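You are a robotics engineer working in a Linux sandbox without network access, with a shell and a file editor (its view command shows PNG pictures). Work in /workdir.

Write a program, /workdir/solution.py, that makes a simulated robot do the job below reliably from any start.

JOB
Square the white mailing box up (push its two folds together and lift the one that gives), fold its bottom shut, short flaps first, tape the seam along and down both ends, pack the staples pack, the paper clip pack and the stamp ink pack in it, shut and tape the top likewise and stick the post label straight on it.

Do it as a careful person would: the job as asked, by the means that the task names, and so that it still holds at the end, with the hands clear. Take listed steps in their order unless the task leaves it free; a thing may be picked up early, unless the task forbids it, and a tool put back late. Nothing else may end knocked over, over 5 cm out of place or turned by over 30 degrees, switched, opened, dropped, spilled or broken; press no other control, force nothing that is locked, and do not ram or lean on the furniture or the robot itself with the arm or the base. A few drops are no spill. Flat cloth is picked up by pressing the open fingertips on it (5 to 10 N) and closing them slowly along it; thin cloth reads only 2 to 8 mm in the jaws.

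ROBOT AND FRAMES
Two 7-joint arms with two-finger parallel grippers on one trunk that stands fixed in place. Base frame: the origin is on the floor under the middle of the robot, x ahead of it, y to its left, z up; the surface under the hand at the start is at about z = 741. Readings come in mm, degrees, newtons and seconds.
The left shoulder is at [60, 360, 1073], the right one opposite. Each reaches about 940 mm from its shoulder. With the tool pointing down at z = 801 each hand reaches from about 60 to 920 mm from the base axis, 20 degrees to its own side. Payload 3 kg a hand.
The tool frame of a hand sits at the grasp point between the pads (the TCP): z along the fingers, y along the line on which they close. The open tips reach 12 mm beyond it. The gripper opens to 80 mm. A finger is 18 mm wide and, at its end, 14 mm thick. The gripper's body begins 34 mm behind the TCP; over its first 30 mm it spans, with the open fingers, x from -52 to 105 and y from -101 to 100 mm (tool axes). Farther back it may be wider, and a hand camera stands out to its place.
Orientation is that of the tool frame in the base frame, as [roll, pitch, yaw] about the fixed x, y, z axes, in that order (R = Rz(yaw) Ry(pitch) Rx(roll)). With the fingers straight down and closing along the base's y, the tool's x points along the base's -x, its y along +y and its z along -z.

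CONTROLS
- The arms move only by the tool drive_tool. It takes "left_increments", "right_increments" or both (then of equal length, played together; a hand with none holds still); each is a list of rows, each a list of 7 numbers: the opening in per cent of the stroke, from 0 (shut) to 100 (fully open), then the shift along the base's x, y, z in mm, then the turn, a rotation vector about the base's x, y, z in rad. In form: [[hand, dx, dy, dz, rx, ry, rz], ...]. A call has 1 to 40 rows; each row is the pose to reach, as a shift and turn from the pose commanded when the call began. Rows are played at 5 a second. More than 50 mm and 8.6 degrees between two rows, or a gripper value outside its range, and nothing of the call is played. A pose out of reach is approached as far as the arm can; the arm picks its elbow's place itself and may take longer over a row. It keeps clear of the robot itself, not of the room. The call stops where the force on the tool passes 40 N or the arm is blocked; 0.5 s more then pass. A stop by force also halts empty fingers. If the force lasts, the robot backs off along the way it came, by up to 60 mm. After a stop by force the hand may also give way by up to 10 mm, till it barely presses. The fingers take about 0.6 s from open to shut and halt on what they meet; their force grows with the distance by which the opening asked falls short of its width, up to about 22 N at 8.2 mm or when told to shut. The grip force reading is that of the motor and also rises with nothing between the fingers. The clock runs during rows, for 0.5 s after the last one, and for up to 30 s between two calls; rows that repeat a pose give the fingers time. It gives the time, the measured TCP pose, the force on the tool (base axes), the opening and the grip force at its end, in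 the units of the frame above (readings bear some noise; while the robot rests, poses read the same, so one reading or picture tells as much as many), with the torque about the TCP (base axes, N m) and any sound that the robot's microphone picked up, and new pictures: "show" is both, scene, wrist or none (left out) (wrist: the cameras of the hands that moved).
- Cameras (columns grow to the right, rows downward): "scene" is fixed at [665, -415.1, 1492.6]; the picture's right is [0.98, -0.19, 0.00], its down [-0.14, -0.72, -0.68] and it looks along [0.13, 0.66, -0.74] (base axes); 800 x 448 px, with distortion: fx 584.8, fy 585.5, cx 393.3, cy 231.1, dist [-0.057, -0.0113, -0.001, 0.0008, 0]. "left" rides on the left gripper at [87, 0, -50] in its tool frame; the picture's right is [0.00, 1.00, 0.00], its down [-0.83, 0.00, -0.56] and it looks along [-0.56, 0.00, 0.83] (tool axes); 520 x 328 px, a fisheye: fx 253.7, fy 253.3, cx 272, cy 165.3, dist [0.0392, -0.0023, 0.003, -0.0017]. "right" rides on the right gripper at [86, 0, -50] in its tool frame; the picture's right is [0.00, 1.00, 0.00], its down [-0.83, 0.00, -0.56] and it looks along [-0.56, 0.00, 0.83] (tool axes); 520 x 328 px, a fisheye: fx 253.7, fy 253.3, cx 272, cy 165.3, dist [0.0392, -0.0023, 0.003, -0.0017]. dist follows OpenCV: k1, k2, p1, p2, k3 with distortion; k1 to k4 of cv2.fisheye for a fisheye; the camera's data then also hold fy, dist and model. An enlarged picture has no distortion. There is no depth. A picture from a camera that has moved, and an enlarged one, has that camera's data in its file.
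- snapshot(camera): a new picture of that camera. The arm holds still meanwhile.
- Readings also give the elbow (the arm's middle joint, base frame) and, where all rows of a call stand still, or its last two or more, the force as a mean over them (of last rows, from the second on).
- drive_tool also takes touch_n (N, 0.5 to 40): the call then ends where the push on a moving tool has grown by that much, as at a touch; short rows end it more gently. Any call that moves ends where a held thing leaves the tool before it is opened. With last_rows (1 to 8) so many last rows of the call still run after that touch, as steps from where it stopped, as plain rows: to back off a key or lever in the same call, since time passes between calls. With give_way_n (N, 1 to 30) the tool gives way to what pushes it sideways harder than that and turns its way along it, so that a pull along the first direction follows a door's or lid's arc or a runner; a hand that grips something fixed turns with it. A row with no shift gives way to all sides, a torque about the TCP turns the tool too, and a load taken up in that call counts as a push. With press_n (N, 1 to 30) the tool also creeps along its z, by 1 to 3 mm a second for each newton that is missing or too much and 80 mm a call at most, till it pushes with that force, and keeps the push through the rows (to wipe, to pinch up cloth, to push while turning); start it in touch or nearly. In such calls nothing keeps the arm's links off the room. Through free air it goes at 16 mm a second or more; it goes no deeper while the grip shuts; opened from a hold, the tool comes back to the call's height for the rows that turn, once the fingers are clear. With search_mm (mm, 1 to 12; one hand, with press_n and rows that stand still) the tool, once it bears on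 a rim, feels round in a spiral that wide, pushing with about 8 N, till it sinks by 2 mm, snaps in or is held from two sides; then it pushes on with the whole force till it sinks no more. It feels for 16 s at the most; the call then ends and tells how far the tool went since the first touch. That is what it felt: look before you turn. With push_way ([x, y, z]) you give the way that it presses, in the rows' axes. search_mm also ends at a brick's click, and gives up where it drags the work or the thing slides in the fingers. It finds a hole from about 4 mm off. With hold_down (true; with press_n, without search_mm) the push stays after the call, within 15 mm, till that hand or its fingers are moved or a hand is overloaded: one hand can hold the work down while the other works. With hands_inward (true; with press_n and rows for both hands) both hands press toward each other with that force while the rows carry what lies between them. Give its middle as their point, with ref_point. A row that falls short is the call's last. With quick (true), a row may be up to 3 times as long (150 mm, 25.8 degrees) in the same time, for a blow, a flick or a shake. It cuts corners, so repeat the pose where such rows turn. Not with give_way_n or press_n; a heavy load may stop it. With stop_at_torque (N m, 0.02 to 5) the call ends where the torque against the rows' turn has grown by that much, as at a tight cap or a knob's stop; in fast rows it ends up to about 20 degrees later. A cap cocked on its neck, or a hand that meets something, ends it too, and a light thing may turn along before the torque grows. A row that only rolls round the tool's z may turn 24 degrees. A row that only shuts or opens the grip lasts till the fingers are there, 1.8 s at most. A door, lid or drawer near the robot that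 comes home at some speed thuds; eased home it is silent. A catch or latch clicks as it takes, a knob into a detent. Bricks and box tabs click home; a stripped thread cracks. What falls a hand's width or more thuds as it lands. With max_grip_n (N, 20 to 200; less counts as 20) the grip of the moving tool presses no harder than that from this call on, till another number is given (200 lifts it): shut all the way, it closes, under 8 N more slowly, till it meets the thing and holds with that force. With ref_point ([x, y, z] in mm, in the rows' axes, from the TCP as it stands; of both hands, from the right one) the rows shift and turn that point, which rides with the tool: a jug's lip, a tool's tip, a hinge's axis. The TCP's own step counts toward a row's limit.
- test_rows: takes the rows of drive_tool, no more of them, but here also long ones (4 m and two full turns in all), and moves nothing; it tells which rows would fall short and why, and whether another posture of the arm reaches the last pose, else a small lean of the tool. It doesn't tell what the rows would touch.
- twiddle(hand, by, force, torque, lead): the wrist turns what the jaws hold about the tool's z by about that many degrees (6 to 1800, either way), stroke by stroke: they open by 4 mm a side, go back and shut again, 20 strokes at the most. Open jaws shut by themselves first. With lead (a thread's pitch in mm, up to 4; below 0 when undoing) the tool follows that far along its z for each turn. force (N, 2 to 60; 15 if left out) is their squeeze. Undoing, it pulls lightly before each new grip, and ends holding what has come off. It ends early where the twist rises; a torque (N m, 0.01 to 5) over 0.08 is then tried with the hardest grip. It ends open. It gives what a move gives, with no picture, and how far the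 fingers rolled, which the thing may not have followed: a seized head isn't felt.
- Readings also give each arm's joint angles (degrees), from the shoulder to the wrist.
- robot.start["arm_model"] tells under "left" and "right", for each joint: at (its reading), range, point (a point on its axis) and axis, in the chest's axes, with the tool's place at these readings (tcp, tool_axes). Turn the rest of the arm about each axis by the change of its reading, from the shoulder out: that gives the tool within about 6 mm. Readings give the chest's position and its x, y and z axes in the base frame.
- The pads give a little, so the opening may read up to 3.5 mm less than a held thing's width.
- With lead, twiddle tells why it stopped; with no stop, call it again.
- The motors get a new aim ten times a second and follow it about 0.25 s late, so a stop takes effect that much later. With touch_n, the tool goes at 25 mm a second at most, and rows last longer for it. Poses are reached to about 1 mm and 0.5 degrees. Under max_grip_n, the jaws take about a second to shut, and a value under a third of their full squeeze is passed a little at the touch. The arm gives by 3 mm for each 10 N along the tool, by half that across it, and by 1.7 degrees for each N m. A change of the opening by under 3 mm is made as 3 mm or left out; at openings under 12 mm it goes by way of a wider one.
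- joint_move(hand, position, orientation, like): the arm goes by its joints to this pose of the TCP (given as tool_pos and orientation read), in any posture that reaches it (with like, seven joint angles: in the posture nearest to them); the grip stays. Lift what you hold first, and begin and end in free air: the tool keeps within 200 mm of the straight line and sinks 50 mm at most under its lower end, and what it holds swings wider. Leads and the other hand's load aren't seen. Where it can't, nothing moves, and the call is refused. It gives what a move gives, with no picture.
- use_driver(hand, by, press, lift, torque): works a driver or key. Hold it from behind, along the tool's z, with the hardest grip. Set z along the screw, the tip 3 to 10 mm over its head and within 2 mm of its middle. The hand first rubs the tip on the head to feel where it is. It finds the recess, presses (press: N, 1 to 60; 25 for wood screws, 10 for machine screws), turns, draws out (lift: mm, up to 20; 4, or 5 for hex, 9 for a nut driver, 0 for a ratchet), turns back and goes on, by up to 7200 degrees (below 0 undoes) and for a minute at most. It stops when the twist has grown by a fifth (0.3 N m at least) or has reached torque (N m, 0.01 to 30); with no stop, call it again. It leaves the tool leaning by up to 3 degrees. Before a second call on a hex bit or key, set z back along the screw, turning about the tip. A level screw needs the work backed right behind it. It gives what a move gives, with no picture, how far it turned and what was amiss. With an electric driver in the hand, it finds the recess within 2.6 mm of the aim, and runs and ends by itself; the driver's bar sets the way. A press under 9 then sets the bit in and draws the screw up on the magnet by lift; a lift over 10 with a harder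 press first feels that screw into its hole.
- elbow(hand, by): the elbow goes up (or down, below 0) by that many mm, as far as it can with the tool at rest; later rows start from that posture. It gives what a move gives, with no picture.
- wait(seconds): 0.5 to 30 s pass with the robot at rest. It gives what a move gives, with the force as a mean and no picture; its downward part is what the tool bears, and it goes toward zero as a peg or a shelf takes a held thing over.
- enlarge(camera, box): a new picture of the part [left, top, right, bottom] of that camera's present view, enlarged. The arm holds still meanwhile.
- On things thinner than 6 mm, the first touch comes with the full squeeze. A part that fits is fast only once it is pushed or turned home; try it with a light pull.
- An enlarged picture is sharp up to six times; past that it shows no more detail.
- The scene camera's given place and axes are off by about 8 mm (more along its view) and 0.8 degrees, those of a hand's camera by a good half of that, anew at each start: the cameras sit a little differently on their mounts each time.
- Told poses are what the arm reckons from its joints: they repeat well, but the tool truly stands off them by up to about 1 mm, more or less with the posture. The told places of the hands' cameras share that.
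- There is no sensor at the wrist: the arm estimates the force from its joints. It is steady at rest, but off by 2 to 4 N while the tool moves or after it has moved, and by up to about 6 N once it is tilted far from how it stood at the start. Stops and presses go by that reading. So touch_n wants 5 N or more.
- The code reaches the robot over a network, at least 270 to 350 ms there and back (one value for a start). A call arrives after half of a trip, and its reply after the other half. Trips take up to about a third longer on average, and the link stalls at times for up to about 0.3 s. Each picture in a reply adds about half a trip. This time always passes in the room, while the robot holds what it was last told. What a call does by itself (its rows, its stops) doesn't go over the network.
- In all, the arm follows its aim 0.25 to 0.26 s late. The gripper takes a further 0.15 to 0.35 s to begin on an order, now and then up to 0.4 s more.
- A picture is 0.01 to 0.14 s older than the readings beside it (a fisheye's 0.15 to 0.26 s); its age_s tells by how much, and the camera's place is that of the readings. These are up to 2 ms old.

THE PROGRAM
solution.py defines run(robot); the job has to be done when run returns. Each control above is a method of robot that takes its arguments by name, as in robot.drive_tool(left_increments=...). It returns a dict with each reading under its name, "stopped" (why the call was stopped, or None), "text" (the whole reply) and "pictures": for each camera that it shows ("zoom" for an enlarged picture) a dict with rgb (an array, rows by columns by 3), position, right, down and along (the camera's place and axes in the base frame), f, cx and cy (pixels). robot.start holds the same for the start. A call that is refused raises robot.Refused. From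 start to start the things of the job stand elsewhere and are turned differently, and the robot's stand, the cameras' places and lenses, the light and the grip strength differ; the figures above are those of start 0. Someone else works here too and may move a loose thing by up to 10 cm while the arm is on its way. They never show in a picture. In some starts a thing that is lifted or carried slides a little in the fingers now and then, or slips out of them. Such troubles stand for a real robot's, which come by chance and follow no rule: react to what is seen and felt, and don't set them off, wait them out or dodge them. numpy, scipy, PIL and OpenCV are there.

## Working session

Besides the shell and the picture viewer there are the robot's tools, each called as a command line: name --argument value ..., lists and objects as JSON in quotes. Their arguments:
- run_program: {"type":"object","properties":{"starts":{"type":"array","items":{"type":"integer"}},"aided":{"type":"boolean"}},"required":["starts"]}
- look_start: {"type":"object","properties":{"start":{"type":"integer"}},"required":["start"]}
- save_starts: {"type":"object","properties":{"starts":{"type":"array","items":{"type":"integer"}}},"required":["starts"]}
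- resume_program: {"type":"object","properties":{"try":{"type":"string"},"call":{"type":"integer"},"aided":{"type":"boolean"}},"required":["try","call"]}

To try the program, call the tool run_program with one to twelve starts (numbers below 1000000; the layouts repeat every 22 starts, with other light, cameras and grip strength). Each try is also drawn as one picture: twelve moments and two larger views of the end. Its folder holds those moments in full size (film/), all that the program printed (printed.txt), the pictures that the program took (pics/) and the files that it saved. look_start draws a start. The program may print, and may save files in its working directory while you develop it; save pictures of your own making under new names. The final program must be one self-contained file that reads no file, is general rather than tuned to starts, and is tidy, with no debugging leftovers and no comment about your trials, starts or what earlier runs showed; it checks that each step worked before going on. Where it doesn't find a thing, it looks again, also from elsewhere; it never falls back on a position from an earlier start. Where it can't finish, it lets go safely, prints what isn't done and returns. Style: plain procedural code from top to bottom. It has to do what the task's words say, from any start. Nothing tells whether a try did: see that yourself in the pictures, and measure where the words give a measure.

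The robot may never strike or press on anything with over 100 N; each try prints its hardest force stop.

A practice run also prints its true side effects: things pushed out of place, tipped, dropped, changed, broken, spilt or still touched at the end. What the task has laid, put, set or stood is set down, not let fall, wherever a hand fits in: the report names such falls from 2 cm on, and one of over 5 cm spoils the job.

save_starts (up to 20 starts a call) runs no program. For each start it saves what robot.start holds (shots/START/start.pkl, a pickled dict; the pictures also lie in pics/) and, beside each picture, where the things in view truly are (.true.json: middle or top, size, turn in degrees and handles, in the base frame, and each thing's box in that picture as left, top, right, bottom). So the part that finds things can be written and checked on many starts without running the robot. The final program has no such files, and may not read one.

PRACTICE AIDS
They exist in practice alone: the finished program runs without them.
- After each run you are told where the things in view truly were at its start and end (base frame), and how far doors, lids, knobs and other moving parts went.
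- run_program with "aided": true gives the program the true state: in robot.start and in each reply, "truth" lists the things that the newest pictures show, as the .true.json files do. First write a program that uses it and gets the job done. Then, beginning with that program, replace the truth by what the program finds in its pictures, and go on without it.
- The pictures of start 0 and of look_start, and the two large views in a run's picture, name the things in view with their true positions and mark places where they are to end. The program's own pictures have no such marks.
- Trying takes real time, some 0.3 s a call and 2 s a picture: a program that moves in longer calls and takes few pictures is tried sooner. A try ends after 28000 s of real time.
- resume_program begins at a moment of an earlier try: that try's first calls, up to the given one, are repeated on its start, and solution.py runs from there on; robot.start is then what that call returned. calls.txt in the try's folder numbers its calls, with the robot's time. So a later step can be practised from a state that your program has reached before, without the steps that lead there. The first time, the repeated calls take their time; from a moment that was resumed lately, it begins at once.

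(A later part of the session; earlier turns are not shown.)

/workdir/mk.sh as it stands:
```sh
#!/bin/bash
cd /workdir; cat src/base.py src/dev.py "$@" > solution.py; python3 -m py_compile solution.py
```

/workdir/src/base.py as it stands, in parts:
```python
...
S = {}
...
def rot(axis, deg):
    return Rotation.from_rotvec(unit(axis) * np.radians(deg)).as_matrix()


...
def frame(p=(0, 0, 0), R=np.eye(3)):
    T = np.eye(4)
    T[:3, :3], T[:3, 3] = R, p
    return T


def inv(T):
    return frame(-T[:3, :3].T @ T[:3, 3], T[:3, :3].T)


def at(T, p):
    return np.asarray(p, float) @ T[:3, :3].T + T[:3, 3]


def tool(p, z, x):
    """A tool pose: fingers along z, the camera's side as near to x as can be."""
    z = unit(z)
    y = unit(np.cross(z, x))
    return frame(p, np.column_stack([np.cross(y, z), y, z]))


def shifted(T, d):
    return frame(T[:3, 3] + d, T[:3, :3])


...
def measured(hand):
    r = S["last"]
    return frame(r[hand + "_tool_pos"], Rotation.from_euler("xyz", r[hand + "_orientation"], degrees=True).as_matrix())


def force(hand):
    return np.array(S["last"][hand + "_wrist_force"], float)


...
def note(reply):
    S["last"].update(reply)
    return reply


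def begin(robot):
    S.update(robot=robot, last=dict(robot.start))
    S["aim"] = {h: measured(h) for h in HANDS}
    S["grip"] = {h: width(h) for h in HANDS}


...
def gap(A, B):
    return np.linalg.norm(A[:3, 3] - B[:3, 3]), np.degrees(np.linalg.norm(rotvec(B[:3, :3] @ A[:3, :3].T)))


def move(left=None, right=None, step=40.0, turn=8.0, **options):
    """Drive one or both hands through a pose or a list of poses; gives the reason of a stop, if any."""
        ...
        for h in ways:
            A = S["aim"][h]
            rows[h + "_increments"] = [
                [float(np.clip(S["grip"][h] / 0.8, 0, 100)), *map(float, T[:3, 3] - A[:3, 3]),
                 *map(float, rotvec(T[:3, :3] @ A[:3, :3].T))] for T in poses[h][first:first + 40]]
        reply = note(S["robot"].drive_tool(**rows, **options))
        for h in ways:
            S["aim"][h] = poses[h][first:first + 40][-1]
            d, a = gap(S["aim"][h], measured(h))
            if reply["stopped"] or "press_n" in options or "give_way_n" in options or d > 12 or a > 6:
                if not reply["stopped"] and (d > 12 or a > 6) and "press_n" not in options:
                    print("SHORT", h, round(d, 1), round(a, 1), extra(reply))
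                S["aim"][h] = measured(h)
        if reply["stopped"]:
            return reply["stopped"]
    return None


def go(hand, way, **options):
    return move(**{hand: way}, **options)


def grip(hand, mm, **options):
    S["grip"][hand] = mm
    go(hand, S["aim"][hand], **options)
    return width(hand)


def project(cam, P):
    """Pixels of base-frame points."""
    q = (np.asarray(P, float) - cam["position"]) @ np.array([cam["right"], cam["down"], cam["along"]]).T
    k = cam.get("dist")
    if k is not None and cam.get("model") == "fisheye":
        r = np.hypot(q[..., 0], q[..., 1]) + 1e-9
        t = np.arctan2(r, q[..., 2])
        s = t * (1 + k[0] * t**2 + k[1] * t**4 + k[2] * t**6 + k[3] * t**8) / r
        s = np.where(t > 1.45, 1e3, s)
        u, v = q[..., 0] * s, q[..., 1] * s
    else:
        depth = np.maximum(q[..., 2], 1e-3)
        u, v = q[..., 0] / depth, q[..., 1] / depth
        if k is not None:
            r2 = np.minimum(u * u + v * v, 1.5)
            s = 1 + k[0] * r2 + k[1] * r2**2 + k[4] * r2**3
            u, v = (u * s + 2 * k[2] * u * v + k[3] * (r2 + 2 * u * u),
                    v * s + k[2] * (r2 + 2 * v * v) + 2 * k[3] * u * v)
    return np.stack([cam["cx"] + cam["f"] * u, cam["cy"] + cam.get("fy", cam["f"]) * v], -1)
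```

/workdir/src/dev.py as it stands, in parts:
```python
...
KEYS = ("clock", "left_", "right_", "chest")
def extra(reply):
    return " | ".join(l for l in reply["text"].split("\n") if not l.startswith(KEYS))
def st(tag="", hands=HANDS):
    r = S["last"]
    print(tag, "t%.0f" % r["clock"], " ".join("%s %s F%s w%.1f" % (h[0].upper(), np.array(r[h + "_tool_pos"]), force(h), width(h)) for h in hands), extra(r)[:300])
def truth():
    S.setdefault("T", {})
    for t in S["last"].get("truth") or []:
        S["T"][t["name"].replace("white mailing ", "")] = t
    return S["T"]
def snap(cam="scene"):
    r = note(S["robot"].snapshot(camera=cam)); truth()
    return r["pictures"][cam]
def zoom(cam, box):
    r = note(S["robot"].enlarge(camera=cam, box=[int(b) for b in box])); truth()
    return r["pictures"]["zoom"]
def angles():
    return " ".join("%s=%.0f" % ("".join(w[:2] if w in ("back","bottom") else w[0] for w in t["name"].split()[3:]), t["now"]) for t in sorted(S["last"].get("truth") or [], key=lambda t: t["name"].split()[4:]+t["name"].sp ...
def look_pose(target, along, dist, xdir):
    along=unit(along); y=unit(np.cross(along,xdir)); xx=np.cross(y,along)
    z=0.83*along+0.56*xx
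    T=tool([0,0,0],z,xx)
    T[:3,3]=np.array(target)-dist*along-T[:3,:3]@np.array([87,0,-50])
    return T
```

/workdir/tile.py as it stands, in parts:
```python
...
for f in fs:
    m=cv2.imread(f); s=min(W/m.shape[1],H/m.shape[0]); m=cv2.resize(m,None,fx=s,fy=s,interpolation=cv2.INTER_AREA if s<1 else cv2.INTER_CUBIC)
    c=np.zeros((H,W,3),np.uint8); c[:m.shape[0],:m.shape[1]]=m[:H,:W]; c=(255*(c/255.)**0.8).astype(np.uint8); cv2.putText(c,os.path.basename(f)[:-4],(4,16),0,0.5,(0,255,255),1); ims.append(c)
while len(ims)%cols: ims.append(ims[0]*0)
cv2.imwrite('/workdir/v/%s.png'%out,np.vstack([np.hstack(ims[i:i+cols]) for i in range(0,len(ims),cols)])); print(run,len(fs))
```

View /workdir/v/a.png

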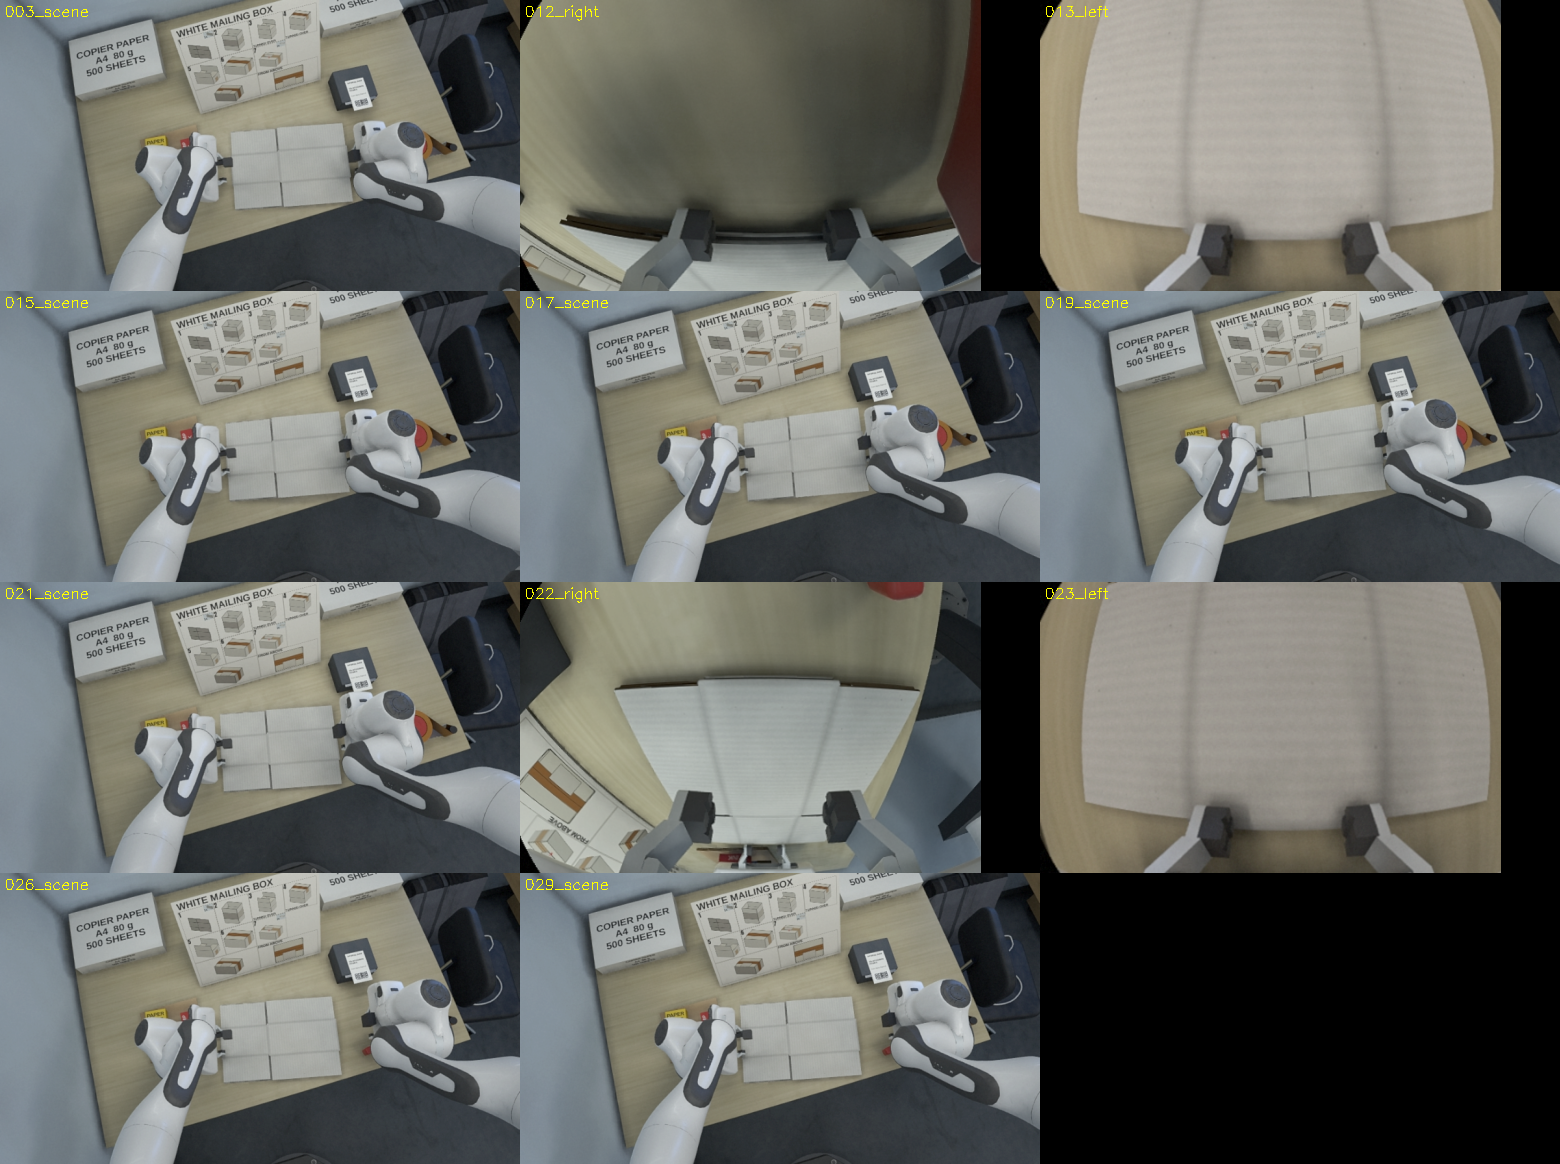

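```bash
cd /workdir && python3 - <<'E'
s=open('src/dev.py').read()
s=s.replace('if not l.startswith(KEYS))','if not l.startswith(KEYS) and "joints allow" not in l).replace("the force on the tool changed by as much as was asked; the commanded pose now lies on the row\'s line, as far along as the tool got","touch")')
s=s.replace('"%s=%.0f"','"%s=%g"')
open('src/dev.py','w').write(s)
s=open('src/base.py').read()
s=s.replace('''            d, a = gap(S["aim"][h], measured(h))
            if reply["stopped"] or "press_n" in options or "give_way_n" in options or d > 12 or a > 6:
                if not reply["stopped"] and (d > 12 or a > 6) and "press_n" not in options:
                    print("SHORT", h, round(d, 1), round(a, 1), extra(reply))
''','''            short = "out of reach" in reply["text"]
            if reply["stopped"] or "press_n" in options or "give_way_n" in options or short:
                if short:
                    print("SHORT", h, extra(reply))
''')
open('src/base.py','w').write(s)
E
cat > exp/e2.py <<'E'
def run(robot):
    begin(robot)
    b=truth()["box"]; c=np.array(b["centre"]); zt=b["foot_top_z"][0]+0.3; c[2]=zt
    e=rot(Z,b["yaw"])@X; n=np.cross(Z,e)
    P=lambda a,h,d=0: c+a*e+h*Z+d*n
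    L=look_pose(P(-110,4,-50),n-0.05*Z+0.05*e,260,Z); R=look_pose(P(260,9,-50),n-0.05*Z-0.05*e,260,Z)
    L=look_pose(P(-110,4,-50),n-0.3*Z+0.05*e,230,-Z); R=look_pose(P(260,9,-50),n-0.3*Z-0.05*e,230,-Z)
    L0,R0=S["aim"]["left"],S["aim"]["right"]
    move(left=shifted(L,-55*Z),right=shifted(R,-55*Z))
    for h,p in (("left",P(-110,4,-50)),("right",P(260,9,-50))):
        u,v=project(snap(h),p); zoom(h,[u-25,v-25,u+25,v+25])
    move(left=L0,right=R0)
    def hand(a,h,tilt,side,camup=False):
        z=-side*e*np.sin(np.radians(tilt))-Z*np.cos(np.radians(tilt))
        return tool(P(a,h),z,(-side*e) if camup else side*e)
    S["grip"]={"left":50,"right":50}
    move(left=hand(-140,150,0,-1,True),right=hand(285,150,0,1,True)); st("above")
    for tl,tr,dh in ((0,0,0),(8,8,0),(8,8,4),(8,20,2)):
        move(left=hand(-135,22,tl,-1,True),right=hand(285,22,tr,1,True))
        go("right",hand(285,5,tr,1,True),touch_n=6,step=1.5); hr=measured("right")[2,3]-zt+1+dh
        go("right",shifted(S["aim"]["right"],2*Z)); 
        go("left",hand(-135,5,tl,-1,True),touch_n=6,step=1.5); hl=measured("left")[2,3]-zt+1
        print("tilts",tl,tr,"heights",hl,hr)
        move(left=hand(-135,hl,tl,-1,True),right=hand(285,hr,tr,1,True))
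        for d,up in ((3,0),(8,2),(12,6),(15,12)):
            move(left=hand(-119+d,hl,tl,-1,True),right=hand(269-d,hr+up,tr,1,True),step=4); st("in%d"%d)
            snap("right"); print(angles()[-26:])
            if truth()["box back wall"]["now"]<172: return
E
./mk.sh exp/e2.py
```

```text
(no output)
```

run_program --starts '[9]' --aided true

```text
start 9: the program ran to its end; ended at 89 s after 59 calls; force stops 0; side effects: ct box is still touched; picture: runs/007_start9/film.png
truly, at the start (base frame, mm): white mailing box middle [712.0, 3.0, 740.0], turned -101.0 degrees; staples pack middle [779.0, 320.0, 764.0], turned -85.0 degrees; white mailing box inside top [669.0, 11.0, 817.0], turned -101.0 degrees; paper clip pack middle [869.0, 321.0, 762.0], turned -95.0 degrees; stamp ink pack middle [826.0, 226.0, 765.0], turned -1.0 degrees; post label middle [850.0, -333.0, 814.0], turned -92.0 degrees; white mailing box back bottom flap middle [597.0, -127.0, 750.0], turned to 0.0 degrees (shut 90.0, open 0.0); white mailing box back wall middle [684.0, -144.0, 750.0], turned to 178.0 degrees (shut 90.0, open 0.0); red tape gun middle [636.0, -424.0, 768.0], turned -84.0 degrees; white mailing box back top flap middle [771.0, -161.0, 750.0], turned to 0.0 degrees (shut 90.0, open 0.0); white mailing box left bottom flap middle [636.0, 54.0, 747.0], turned to 0.0 degrees (shut 90.0, open 0.0); white mailing box front bottom flap middle [625.0, 20.0, 740.0], turned to 0.0 degrees (shut 90.0, open 0.0); label feeder middle [883.0, -334.0, 776.0], turned -92.0 degrees; white mailing box left wall middle [719.0, 37.0, 747.0], turned to 2.0 degrees (shut 90.0, open 0.0); order board middle [825.0, 281.0, 743.0], turned -89.0 degrees
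truly, at the end (base frame, mm): white mailing box middle [708.0, -13.0, 740.0], turned -101.0 degrees; staples pack middle [779.0, 320.0, 764.0], turned -85.0 degrees; paper clip pack middle [869.0, 321.0, 762.0], turned -95.0 degrees; stamp ink pack middle [826.0, 226.0, 765.0], turned -1.0 degrees; post label middle [850.0, -333.0, 814.0], turned -92.0 degrees; white mailing box right wall middle [672.0, -195.0, 743.0], turned to 2.0 degrees (shut 90.0, open 0.0); white mailing box left wall middle [715.0, 21.0, 747.0], turned to 2.0 degrees (shut 90.0, open 0.0); white mailing box back wall middle [679.0, -160.0, 750.0], turned to 178.0 degrees (shut 90.0, open 0.0); white mailing box right top flap middle [756.0, -211.0, 743.0], turned to 0.1 degrees (shut 90.0, open 0.0); white mailing box right bottom flap middle [589.0, -178.0, 743.0], turned to 0.1 degrees (shut 90.0, open 0.0); white mailing box left top flap middle [798.0, 5.0, 747.0], turned to 0.1 degrees (shut 90.0, open 0.0); white mailing box left bottom flap middle [631.0, 38.0, 747.0], turned to 0.0 degrees (shut 90.0, open 0.0); white mailing box back top flap middle [766.0, -177.0, 749.0], turned to 0.1 degrees (shut 90.0, open 0.0); white mailing box back bottom flap middle [592.0, -143.0, 750.0], turned to 0.1 degrees (shut 90.0, open 0.0); white mailing box front top flap middle [795.0, -30.0, 740.0], turned to 0.0 degrees (shut 90.0, open 0.0); white mailing box front bottom flap middle [621.0, 4.0, 741.0], turned to 0.2 degrees (shut 90.0, open 0.0)
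truly, parts that move: white mailing box back bottom flap turns from 90 (shut) to 0 (open) degrees: 0 at the start, 0 to 0.1 on the way, 0.1 at the end; white mailing box back wall turns from 90 (shut) to 0 (open) degrees: 178 at the start, 174.1 to 178 on the way, 178 at the end; white mailing box back top flap turns from 90 (shut) to 0 (open) degrees: 0 at the start, 0 to 0.1 on the way, 0.1 at the end; white mailing box left bottom flap turns from 90 (shut) to 0 (open) degrees: 0 at the start, 0 to 0 on the way, 0 at the end; white mailing box front bottom flap turns from 90 (shut) to 0 (open) degrees: 0 at the start, 0 to 0.2 on the way, 0.2 at the end; white mailing box left wall turns from 90 (shut) to 0 (open) degrees: 2 at the start, 2 to 5.9 on the way, 2 at the end; white mailing box left top flap turns from 90 (shut) to 0 (open) degrees: 0 at the start, 0 to 0.1 on the way, 0.1 at the end; white mailing box front top flap turns from 90 (shut) to 0 (open) degrees: 0 at the start, 0 to 0 on the way, 0 at the end
above t16 L [739.3 138.9 889.3] F[ 0.1 -0.1 -0.8] w49.9 R [ 656.8 -277.4  888.8] F[-0.6  0.8  0.5] w49.9 
tilts 0 0 heights 13.0 12.900000000000091
in3 t30 L [733.9 119.9 752.3] F[ 0.9  6.9 -0.2] w49.9 R [ 661.1 -260.6  751.8] F[-1.3 -5.1  1.2] w49.9 
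0 rtf=-0 baw=178 lw=2 rw=2
in8 t32 L [734.2 120.1 752.3] F[ 2.2 14.4  0.7] w49.9 R [ 660.8 -259.9  752.5] F[ -2.  -14.4   0.7] w49.9 
0 rtf=-0 baw=178 lw=2 rw=2
in12 t33 L [734.  120.8 752.4] F[ 4.3 20.7  0.9] w49.9 R [ 661.6 -259.7  755.6] F[ -3.9 -20.4   0.2] w49.9 
0 rtf=-0 baw=178 lw=2 rw=2
in15 t35 L [734.3 120.7 752.4] F[ 4.5 25.9  0.2] w49.9 R [ 662.2 -259.1  762.1] F[ -5.3 -23.6   0.1] w49.9 
-0 baw=174.1 lw=5.9 rw=5.9
tilts 8 8 heights 14.0 14.100000000000023
in3 t47 L [735.5 120.3 753.9] F[ 2.2  8.1 -1.7] w49.9 R [ 660.8 -262.3  752.7] F[-0.8 -8.1  0.9] w49.9 
0 rtf=-0 baw=178 lw=2 rw=2
in8 t49 L [735.4 121.2 753.8] F[ 4.1 15.6 -1.9] w49.9 R [ 661.  -261.2  753.5] F[ -3.  -15.4   0. ] w49.9 
0 rtf=-0 baw=178 lw=2 rw=2
in12 t51 L [735.9 121.4 753.8] F[ 5.2 22.4  0.1] w49.9 R [ 661.7 -260.8  757.2] F[ -4.8 -20.9  -0.1] w49.9 
0 rtf=-0 baw=178 lw=2 rw=2
in15 t53 L [736.3 121.2 753.8] F[ 5.5 27.1  0.4] w49.9 R [ 662.2 -260.5  763.7] F[ -5.3 -27.3   0.8] w49.9 
0 rtf=-0 baw=178 lw=2 rw=2
tilts 8 8 heights 14.100000000000023 18.5
in3 t65 L [734.7 121.3 753.8] F[ 2.5  8.4 -0.8] w49.9 R [ 660.8 -262.2  756.3] F[-2.  -7.9  0.5] w49.9 
rtf=-0.1 baw=178 lw=2 rw=2
in8 t67 L [735.  121.4 753.9] F[ 3.9 16.4 -0.9] w49.9 R [ 661.3 -261.5  757.6] F[ -2.7 -15.9  -0.6] w49.9 
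rtf=-0.1 baw=178 lw=2 rw=2
in12 t69 L [735.6 121.7 753.9] F[ 4.6 23.7 -1.1] w49.9 R [ 662.  -260.7  762. ] F[ -4.2 -22.    0.7] w49.9 
.1 baw=176.3 lw=3.7 rw=3.7
in15 t71 L [735.1 121.8 753.8] F[ 4.3 27.7  0.6] w49.9 R [ 662.2 -260.2  767.6] F[ -5.7 -26.1   1.5] w50.1 
.1 baw=174.1 lw=5.9 rw=5.9
tilts 8 20 heights 14.200000000000045 18.0
in3 t82 L [736.  121.9 753.8] F[ 3.  11.6 -0.2] w49.9 R [ 661.  -263.   757.3] F[-2.8 -8.9  3. ] w49.9 
 rtf=0.1 baw=178 lw=2 rw=2
in8 t84 L [735.7 122.1 753.8] F[ 3.9 19.2 -0.1] w49.9 R [ 661.7 -262.3  758.2] F[ -3.4 -17.4   1. ] w49.9 
 rtf=0.1 baw=178 lw=2 rw=2
in12 t86 L [734.1 111.3 755.6] F[1.5 7.9 3.4] w49.9 R [ 663.2 -251.2  764.6] F[-0.9 -2.7  6.1] w49.9 
 rtf=0.1 baw=178 lw=2 rw=2
in15 t88 L [732.2 104.9 753.4] F[1.3 2.1 0.4] w49.9 R [ 663.9 -246.3  768.7] F[0.  0.2 0.3] w49.9 
 rtf=0.1 baw=178 lw=2 rw=2
```

```bash
cd /workdir; python3 tile.py -w 448 -c 3 zoom -1:
```

```text
/workdir/runs/007_start9 3
```

View /workdir/v/a.png

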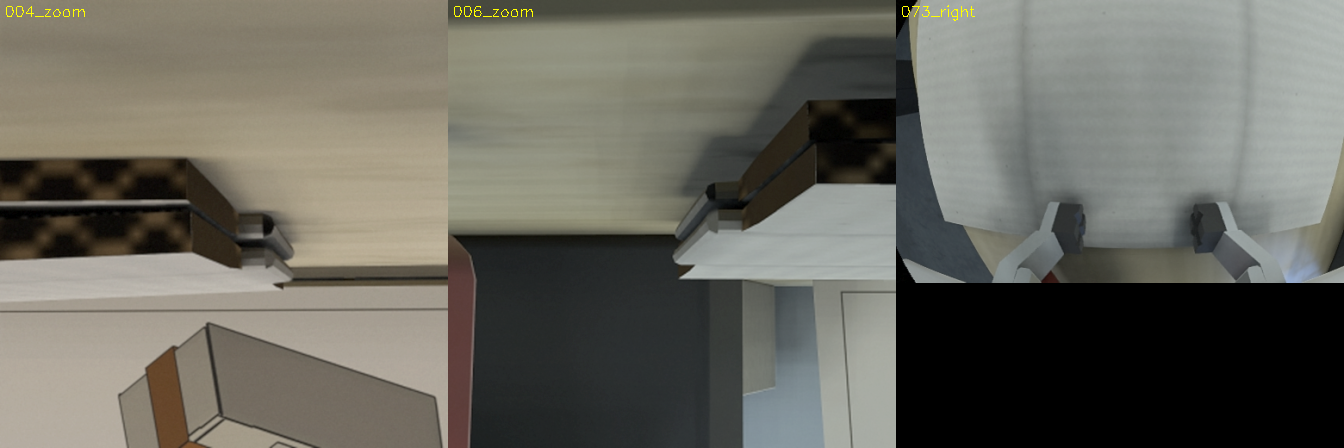

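```bash
cd /workdir && cat > exp/e2.py <<'E'
def run(robot):
    begin(robot)
    b=truth()["box"]; c=np.array(b["centre"]); zt=b["foot_top_z"][0]+0.3; c[2]=zt
    e=rot(Z,b["yaw"])@X; n=np.cross(Z,e)
    P=lambda a,h,d=0: c+a*e+h*Z+d*n
    def hand(a,h,tilt,side,camup=False):
        z=-side*e*np.sin(np.radians(tilt))-Z*np.cos(np.radians(tilt))
        return tool(P(a,h),z,(-side*e+0.01*Z) if camup else side*e-0.01*Z)
    def rep(tag):
        note(robot.wait(seconds=0.5)); snap("scene"); T=truth()
        print(tag,"FL",force("left")@np.array([e,Z]).T,"FR",force("right")@np.array([e,Z]).T,angles()[-28:], "L",(measured("left")[:3,3]-c)@np.array([e,Z]).T,"R",(measured("right")[:3,3]-c)@np.array([e,Z]).T, "C",(np.array(T["box back wall"]["pivot"])-c)@np.array([e,Z]).T)
    S["grip"]={"left":50,"right":50}
    move(left=hand(-140,150,0,-1),right=hand(285,150,0,1,True))
    move(left=hand(-135,13,0,-1),right=hand(285,13,0,1,True),step=20)
    move(left=hand(-119+13,13,0,-1),right=hand(269-13,13,0,1,True),step=4); rep("in")
    for th,pre in ((6,13),(12,10),(20,7),(30,5),(40,4),(50,3),(60,3),(70,3)):
        t=np.radians(th)
        move(left=hand(-119+pre,13+max(0,th-30)/12,max(0,th-30)/2,-1),right=hand(119+150*np.cos(t)-pre,8+150*np.sin(t),0,1,True),step=5); rep(th)
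    move(right=shifted(S["aim"]["right"],e*120),step=5); rep("rel")
    note(robot.wait(seconds=20)); rep("wait")
E
./mk.sh exp/e2.py
```

```text
(no output)
```

run_program --starts '[9]' --aided true

```text
start 9: the program ran to its end; ended at 73 s after 35 calls; force stops 0; side effects: none; picture: runs/008_start9/film.png
truly, at the start (base frame, mm): white mailing box middle [712.0, 3.0, 740.0], turned -101.0 degrees; staples pack middle [779.0, 320.0, 764.0], turned -85.0 degrees; white mailing box inside top [669.0, 11.0, 817.0], turned -101.0 degrees; paper clip pack middle [869.0, 321.0, 762.0], turned -95.0 degrees; stamp ink pack middle [826.0, 226.0, 765.0], turned -1.0 degrees; post label middle [850.0, -333.0, 814.0], turned -92.0 degrees; white mailing box back bottom flap middle [597.0, -127.0, 750.0], turned to 0.0 degrees (shut 90.0, open 0.0); white mailing box back wall middle [684.0, -144.0, 750.0], turned to 178.0 degrees (shut 90.0, open 0.0); red tape gun middle [636.0, -424.0, 768.0], turned -84.0 degrees; white mailing box back top flap middle [771.0, -161.0, 750.0], turned to 0.0 degrees (shut 90.0, open 0.0); white mailing box left bottom flap middle [636.0, 54.0, 747.0], turned to 0.0 degrees (shut 90.0, open 0.0); white mailing box front bottom flap middle [625.0, 20.0, 740.0], turned to 0.0 degrees (shut 90.0, open 0.0); label feeder middle [883.0, -334.0, 776.0], turned -92.0 degrees; white mailing box left wall middle [719.0, 37.0, 747.0], turned to 2.0 degrees (shut 90.0, open 0.0); order board middle [825.0, 281.0, 743.0], turned -89.0 degrees
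truly, at the end (base frame, mm): white mailing box middle [710.0, -5.0, 740.0], turned -101.0 degrees; staples pack middle [779.0, 320.0, 764.0], turned -85.0 degrees; white mailing box inside top [667.0, 3.0, 817.0], turned -101.0 degrees; paper clip pack middle [869.0, 321.0, 762.0], turned -95.0 degrees; stamp ink pack middle [826.0, 226.0, 765.0], turned -1.0 degrees; post label middle [850.0, -333.0, 814.0], turned -92.0 degrees; white mailing box left wall middle [719.0, 38.0, 779.0], turned to 27.3 degrees (shut 90.0, open 0.0); white mailing box left top flap middle [802.0, 22.0, 779.0], turned to 0.0 degrees (shut 90.0, open 0.0); white mailing box left bottom flap middle [635.0, 54.0, 779.0], turned to 0.0 degrees (shut 90.0, open 0.0); white mailing box front top flap middle [798.0, -22.0, 740.0], turned to 0.0 degrees (shut 90.0, open 0.0); white mailing box front bottom flap middle [623.0, 12.0, 741.0], turned to 0.1 degrees (shut 90.0, open 0.0); white mailing box back wall middle [685.0, -136.0, 813.0], turned to 152.7 degrees (shut 90.0, open 0.0); white mailing box back top flap middle [772.0, -153.0, 813.0], turned to 0.0 degrees (shut 90.0, open 0.0); white mailing box back bottom flap middle [598.0, -119.0, 813.0], turned to 0.0 degrees (shut 90.0, open 0.0); order board middle [825.0, 281.0, 743.0], turned -89.0 degrees; red tape gun middle [636.0, -424.0, 768.0], turned -81.0 degrees
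truly, parts that move: white mailing box back bottom flap turns from 90 (shut) to 0 (open) degrees: 0 at the start, 0 to 0 on the way, 0 at the end; white mailing box back wall turns from 90 (shut) to 0 (open) degrees: 178 at the start, 105 to 178 on the way, 152.7 at the end; white mailing box back top flap turns from 90 (shut) to 0 (open) degrees: 0 at the start, 0 to 0 on the way, 0 at the end; white mailing box left bottom flap turns from 90 (shut) to 0 (open) degrees: 0 at the start, 0 to 0 on the way, 0 at the end; white mailing box front bottom flap turns from 90 (shut) to 0 (open) degrees: 0 at the start, 0 to 0.1 on the way, 0.1 at the end; white mailing box left wall turns from 90 (shut) to 0 (open) degrees: 2 at the start, 2 to 75 on the way, 27.3 at the end; white mailing box left top flap turns from 90 (shut) to 0 (open) degrees: 0 at the start, 0 to 0 on the way, 0 at the end; white mailing box front top flap turns from 90 (shut) to 0 (open) degrees: 0 at the start, 0 to 0 on the way, 0 at the end
in FL [-24.    4.2] FR [22.3  4.1] f=0 ftf=0 ltf=0 baw=178 lw=2 L [-119.6   13.4] R [267.7  12.4] C [258.5   8.7]
6 FL [-24.   2.] FR [22.8  1. ] ftf=0 ltf=0 baw=174.2 lw=5.9 L [-119.7   13.4] R [267.4  22.3] C [258.5  18.7]
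12 FL [-19.    0.1] FR [16.8  1.8] =0 ftf=0 ltf=0 baw=168 lw=12 L [-120.2   13.2] R [265.   37.7] C [255.5  34.7]
20 FL [-13.6   0.9] FR [12.8  1.7] tf=0 ltf=0 baw=158.1 lw=21.9 L [-119.4   13.2] R [259.2  59.1] C [249.3  58.7]
30 FL [-11.1   0.7] FR [8.8 2.5] tf=0 ltf=0 baw=147.8 lw=32.2 L [-119.7   13.1] R [248.1  83.5] C [237.1  82.7]
40 FL [-6.6 -1.7] FR [7.9 5. ] tf=0 ltf=0 baw=137.3 lw=42.8 L [-119.    12.5] R [233.8 105.1] C [223.  104.7]
50 FL [-7.  -0.8] FR [5.1 3.2] f=0 rtf=-0 baw=126.1 lw=53.9 L [-118.9   14. ] R [215.1 123.8] C [203.6 122.7]
60 FL [-3.4 -1.2] FR [2.9 0.9] 0 ltf=0 rtf=-0 baw=114 lw=66 L [-116.8   14.7] R [192.1 137.9] C [179.3 140.7]
70 FL [-5.7  0.7] FR [4.1 0.6] 0 ltf=0 rtf=-0 baw=105 lw=75 L [-117.9   17. ] R [169.  148.3] C [156.9 150.7]
rel FL [-1.4 -0.6] FR [-1.3  0. ] tf=0 ltf=0 baw=152.7 lw=27.3 L [-115.7   16. ] R [287.2 149.1] C [251.6  71.7]
wait FL [-1.4 -0.2] FR [-1.3  0. ] tf=0 ltf=0 baw=152.7 lw=27.3 L [-115.7   16. ] R [287.2 149.1] C [251.6  71.7]
```

```bash
cd /workdir && cat > off.py <<'E'
import json,glob,pickle,sys,os
exec(open('/workdir/src/base.py').read())
np.set_printoptions(precision=1, suppress=True, linewidth=200)
def load(path):
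    c=json.load(open(path[:-4]+'.json'))
    for k in ('position','right','down','along','dist'):
        if k in c: c[k]=np.array(c[k],float)
    c['rgb']=cv2.imread(path)[...,::-1].copy()
    return c
def pic(run,n):
    return load(glob.glob('/workdir/runs/%03d_*/pics/%03d_*.png'%(run,n))[0])
def ortho(cam,T,x0,x1,y0,y1,s=1):
    xs=np.arange(x0,x1,1/s); ys=np.arange(y1,y0,-1/s)
    G=np.stack(list(np.meshgrid(xs,ys))+[np.zeros((len(ys),len(xs)))],-1)
    uv=project(cam,at(T,G)).astype(np.float32)
    return cv2.remap(cam['rgb'],uv[...,0],uv[...,1],cv2.INTER_LINEAR)
def grid(m,x0,x1,y0,y1,s,d=20):
    m=m.copy()
    for x in range(int(np.ceil(x0/d))*d,x1,d):
        u=int((x-x0)*s); m[::4,u]=(255,255,0); cv2.putText(m,str(x),(u+2,12),0,0.35,(255,255,0),1)
    for y in range(int(np.ceil(y0/d))*d+d,y1,d):
        v=int((y1-y)*s); m[v,::4]=(255,255,0); cv2.putText(m,str(y),(2,v-2),0,0.35,(255,255,0),1)
    return m
def show(m,name='a'): cv2.imwrite('/workdir/v/%s.png'%name,m[...,::-1] if m.ndim==3 else m)
def truths(i):
    T={}
    for c in ['scene','left','right']:
        for t in json.load(open(f'/workdir/shots/{i}/pics/000_{c}.true.json'))['things']: T[t['name'].replace('white mailing ','')]=t
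    return T
def start(i): return pickle.load(open(f'/workdir/shots/{i}/start.pkl','rb'))
E
python3 - <<'E'
from off import *
G=lambda z: frame([636,-424,z],rot(Z,-84))
a=(-170,170,-75,75,4)
ims=[grid(ortho(pic(5,n),G(z),*a),*a) for n,z in ((10,793),(2,794))]
show(np.vstack(ims))
for n in (10,2): print(at(inv(G(739)),pic(5,n)['position']))
print(at(inv(G(739)),[609,-333,768]))
E
```

```text
[ -2.    0.7 478.8]
[124.7 -28.6 329.8]
[-93.3 -17.3  29. ]
```

View /workdir/v/a.png

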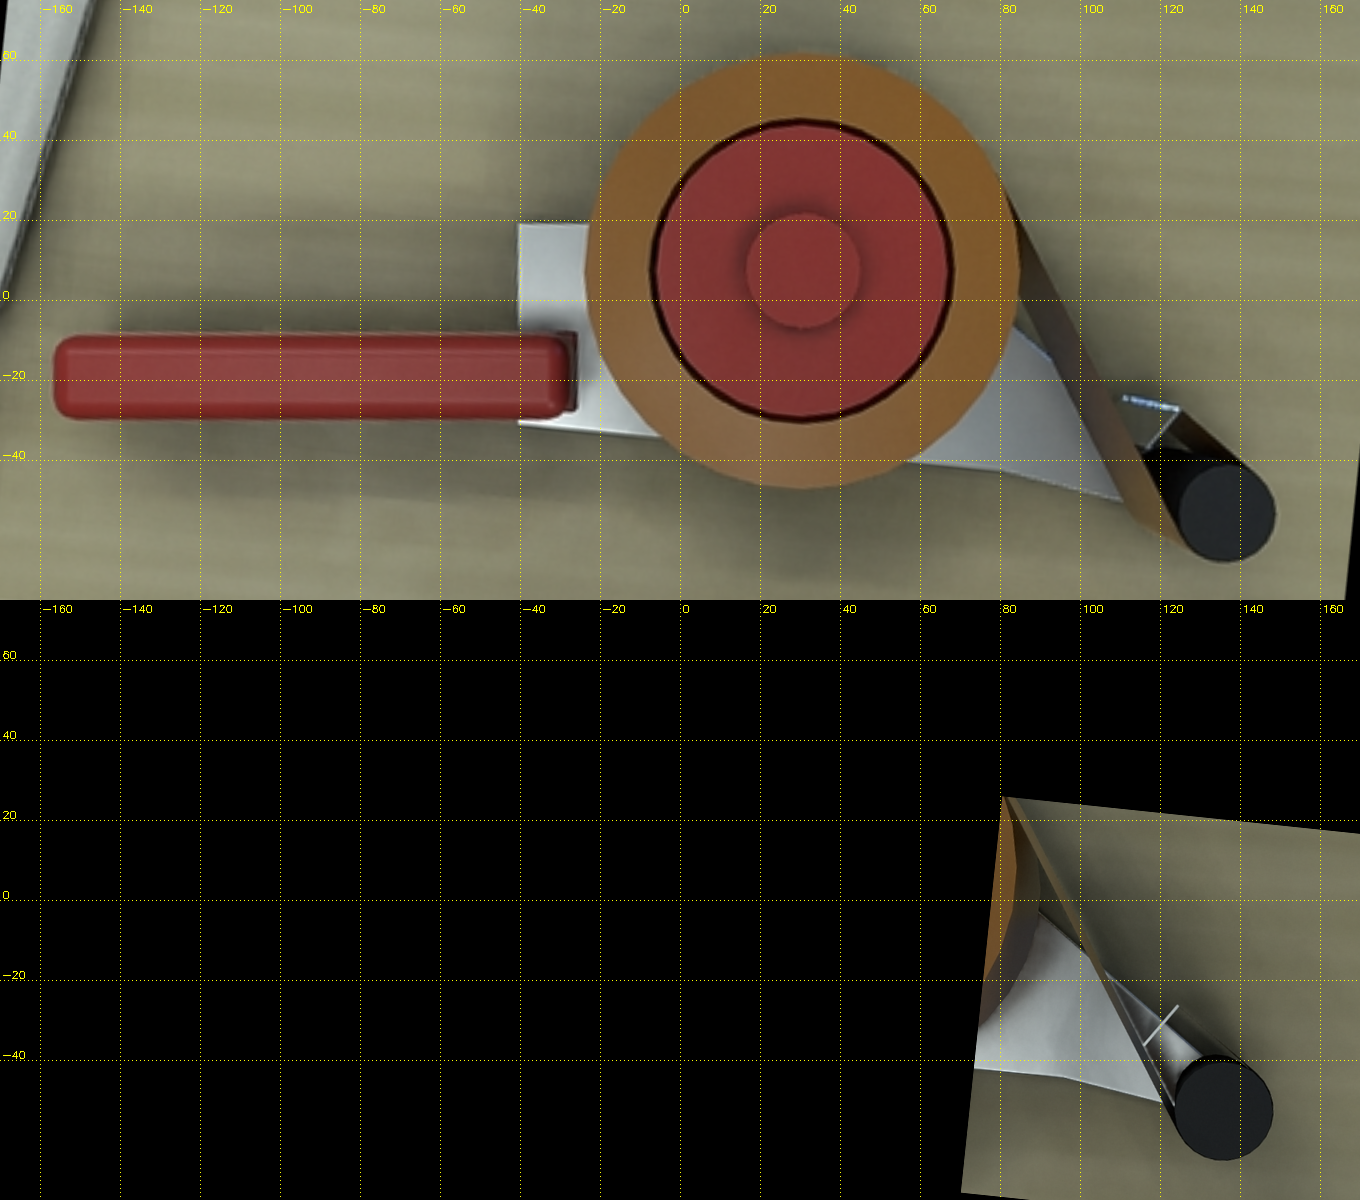

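```bash
cd /workdir && cat >> src/dev.py <<'E'
def zat(cam,p,w=60):
    c=S["robot"].start["pictures"]["scene"] if cam=="scene" and "scene" in S["robot"].start["pictures"] else S.get("scn") if cam=="scene" else None
    if c is None and cam=="scene": c=S["scn"]=snap()
    if c is None:
        T=measured(cam); R=T[:3,:3]
        c=dict(position=at(T,[87,0,-50]),right=R[:,1],down=R@[-.83,0,-.56],along=R@[-.56,0,.83],f=253.7,cx=266,cy=165,dist=np.array([0.039,0,0,0]),model="fisheye")
    u,v=project(c,p); W,H=(800,448) if cam=="scene" else (520,328); h=w*0.56 if cam=="scene" else w
    u=np.clip(u,w,W-w); v=np.clip(v,h,H-h)
    return zoom(cam,[u-w,v-h,u+w,v+h])
E
cat > exp/e3.py <<'E'
def run(robot):
    begin(robot)
    G=frame([636,-424,768],rot(Z,-84))@frame([141.5,-50.5,0])
    H=tool([-182,33,0],-Z,-X)
    S["grip"]["right"]=45
    go("right",[shifted(G@H,100*Z),G@H],step=20); st("at",["right"])
    print(grip("right",0),S["last"]["right_finger_force"]); note(robot.wait(seconds=1)); st("grip",["right"]); print(S["last"]["right_ft_torque"])
    go("right",shifted(G@H,150*Z),step=10); note(robot.wait(seconds=1)); st("lift",["right"]); print(S["last"]["right_ft_torque"],S["last"]["right_finger_force"])
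    go("left",look_pose([700,-130,780],[0.5,-0.7,-0.45],330,-Z))
    snap("left"); snap("right"); print(truth()["red tape gun"])
    e=rot(Z,-101)@X; n=np.cross(Z,e); c=np.array([684,-144,751.5])
    def gun(a,h,tilt):
        u=-Z*np.cos(np.radians(tilt))+e*np.sin(np.radians(tilt)); w=-n
        return frame(c+a*e+(h+12)*Z,np.column_stack([u,np.cross(w,u),w]))@H
    def rep(t):
        note(robot.wait(seconds=0.5)); zat("left",(measured("right")@inv(H))[:3,3],90)
        print(t,"F",force("right")@np.array([e,Z]).T,"tq",S["last"]["right_ft_torque"],((measured("right")@inv(H))[:3,3]-c-12*Z)@np.array([e,Z]).T,truth()["box back wall"]["centre"],[ (k,v) for k,v in truth().items() if "tape" in k and "gun" not in k])
    def g(*a,**k):
        go("right",gun(*a),**k); print(extra(S["last"]),end="")
    g(80,60,40); rep("above"); print(truth()["red tape gun"],at(measured("right")@inv(H),[-141.5,50.5,0]))
    g(80,-3,40,step=5); rep("press")
    g(30,-3,40,step=5); rep("roll")
    g(-30,-3,40,step=5); rep("roll")
    g(-70,20,40,step=5); rep("lift")
    g(-70,20,0,step=5); rep("tilt0")
    g(-70,20,-30,step=5); rep("tilt-30")
    g(-70,60,-30,step=5); rep("up")
    g(-70,100,-30,step=5); rep("up")
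E
./mk.sh exp/e3.py
```

```text
(no output)
```

run_program --starts '[9]' --aided true

```text
start 9: the program crashed; ended at 36 s after 22 calls; force stops 0; side effects: ct gun is still touched; picture: runs/009_start9/film.png
truly, at the start (base frame, mm): white mailing box middle [712.0, 3.0, 740.0], turned -101.0 degrees; staples pack middle [779.0, 320.0, 764.0], turned -85.0 degrees; white mailing box inside top [669.0, 11.0, 817.0], turned -101.0 degrees; paper clip pack middle [869.0, 321.0, 762.0], turned -95.0 degrees; stamp ink pack middle [826.0, 226.0, 765.0], turned -1.0 degrees; post label middle [850.0, -333.0, 814.0], turned -92.0 degrees; white mailing box back bottom flap middle [597.0, -127.0, 750.0], turned to 0.0 degrees (shut 90.0, open 0.0); white mailing box back wall middle [684.0, -144.0, 750.0], turned to 178.0 degrees (shut 90.0, open 0.0); red tape gun middle [636.0, -424.0, 768.0], turned -84.0 degrees; white mailing box back top flap middle [771.0, -161.0, 750.0], turned to 0.0 degrees (shut 90.0, open 0.0); white mailing box left bottom flap middle [636.0, 54.0, 747.0], turned to 0.0 degrees (shut 90.0, open 0.0); white mailing box front bottom flap middle [625.0, 20.0, 740.0], turned to 0.0 degrees (shut 90.0, open 0.0); label feeder middle [883.0, -334.0, 776.0], turned -92.0 degrees; white mailing box left wall middle [719.0, 37.0, 747.0], turned to 2.0 degrees (shut 90.0, open 0.0); order board middle [825.0, 281.0, 743.0], turned -89.0 degrees
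truly, at the end (base frame, mm): white mailing box middle [712.0, 3.0, 740.0], turned -101.0 degrees; staples pack middle [779.0, 320.0, 764.0], turned -85.0 degrees; white mailing box inside top [669.0, 11.0, 817.0], turned -101.0 degrees; paper clip pack middle [869.0, 321.0, 762.0], turned -95.0 degrees; stamp ink pack middle [826.0, 226.0, 765.0], turned -1.0 degrees; post label middle [850.0, -333.0, 814.0], turned -92.0 degrees; red tape gun middle [666.0, -225.0, 958.0], turned -106.0 degrees; white mailing box left bottom flap middle [636.0, 54.0, 747.0], turned to 0.0 degrees (shut 90.0, open 0.0); white mailing box front bottom flap middle [625.0, 20.0, 740.0], turned to 0.0 degrees (shut 90.0, open 0.0); white mailing box back wall middle [684.0, -144.0, 750.0], turned to 178.0 degrees (shut 90.0, open 0.0); white mailing box left wall middle [719.0, 37.0, 747.0], turned to 2.0 degrees (shut 90.0, open 0.0); white mailing box back bottom flap middle [597.0, -127.0, 750.0], turned to 0.0 degrees (shut 90.0, open 0.0); white mailing box back top flap middle [771.0, -161.0, 750.0], turned to 0.0 degrees (shut 90.0, open 0.0); white mailing box left top flap middle [803.0, 21.0, 747.0], turned to 0.0 degrees (shut 90.0, open 0.0); white mailing box front top flap middle [800.0, -14.0, 740.0], turned to 0.0 degrees (shut 90.0, open 0.0); label feeder middle [883.0, -334.0, 776.0], turned -92.0 degrees
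truly, parts that move: white mailing box back bottom flap turns from 90 (shut) to 0 (open) degrees: 0 at the start, 0 to 0 on the way, 0 at the end; white mailing box back wall turns from 90 (shut) to 0 (open) degrees: 178 at the start, 178 to 178 on the way, 178 at the end; white mailing box back top flap turns from 90 (shut) to 0 (open) degrees: 0 at the start, 0 to 0 on the way, 0 at the end; white mailing box left bottom flap turns from 90 (shut) to 0 (open) degrees: 0 at the start, 0 to 0 on the way, 0 at the end; white mailing box front bottom flap turns from 90 (shut) to 0 (open) degrees: 0 at the start, 0 to 0 on the way, 0 at the end; white mailing box left wall turns from 90 (shut) to 0 (open) degrees: 2 at the start, 2 to 2 on the way, 2 at the end; white mailing box front top flap turns from 90 (shut) to 0 (open) degrees: 0 at the start, 0 to 0 on the way, 0 at the end; white mailing box left top flap turns from 90 (shut) to 0 (open) degrees: 0 at the start, 0 to 0 on the way, 0 at the end
2, -0.19, 0.03] [164.   70.1] [684.0, -144.0, 750.0] []
{'name': 'red tape gun', 'centre': [667.0, -226.0, 958.0], 'size': [307.0, 125.0, 58.0], 'yaw': -106.0, 'tilt': 73, 'foot_top_z': [809.0, 1107.0], 'handles': [[683.0, -144.0, 1004.0]]} [ 667.1 -226.3  958.2]
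SHORT right right hand out of reach, approached as far as the arm can: row 1 (row 1: the arm would meet the other arm; short by 4.0 mm and 1.0 degrees)
right hand out of reach, approached as far as the arm can: row 1 (row 1: the arm would meet the other arm; short by 4.0 mm and 1.0 degrees)press F [-0.3 -5. ] tq [0.23, -0.12, 0.09] [164.   70.1] [684.0, -144.0, 750.0] []
SHORT right right hand out of reach, approached as far as the arm can: row 1 (row 1: the arm would meet the other arm; short by 5.0 mm and 1.0 degrees)
right hand out of reach, approached as far as the arm can: row 1 (row 1: the arm would meet the other arm; short by 5.0 mm and 1.0 degrees)roll F [-0.3 -5. ] tq [0.21, -0.1, 0.1] [164.   70.1] [684.0, -144.0, 750.0] []
SHORT right right hand out of reach, approached as far as the arm can: row 1 (row 1: the arm would meet the other arm; short by 5.0 mm and 1.0 degrees)
right hand out of reach, approached as far as the arm can: row 1 (row 1: the arm would meet the other arm; short by 5.0 mm and 1.0 degrees)roll F [-0.3 -5. ] tq [0.22, -0.11, 0.09] [164.   70.1] [684.0, -144.0, 750.0] []
SHORT right right hand out of reach, approached as far as the arm can: row 1 (row 1: the arm would meet the other arm; short by 4.0 mm and 0.0 degrees)
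Traceback (most recent call last):
  File "solution.py", line 209, in run
    g(-70,20,40,step=5); rep("lift")
    ~^^^^^^^^^^^^^^^^^^
  File "solution.py", line 204, in g
    go("right",gun(*a),**k); print(extra(S["last"]),end="")
    ~~^^^^^^^^^^^^^^^^^^^^^
  File "solution.py", line 119, in go
    return move(**{hand: way}, **options)
  File "solution.py", line 105, in move
    reply = note(S["robot"].drive_tool(**rows, **options))
                 ~~~~~~~~~~~~~~~~~~~~~^^^^^^^^^^^^^^^^^^^
Refused: row 1 steps farther than a row can; nothing moved
```

```bash
cd /workdir; sed -i 's/m=cv2.imread(f); s=/m=cv2.imread(f); J=f[:-4]+".json"; m=m[::-1,::-1] if os.path.exists(J) and __import__("json").load(open(J))["down"][2]>0.3 else m; s=/' tile.py; python3 tile.py -w 400 -c 3 zoom
```

```text
/workdir/runs/009_start9 4
```

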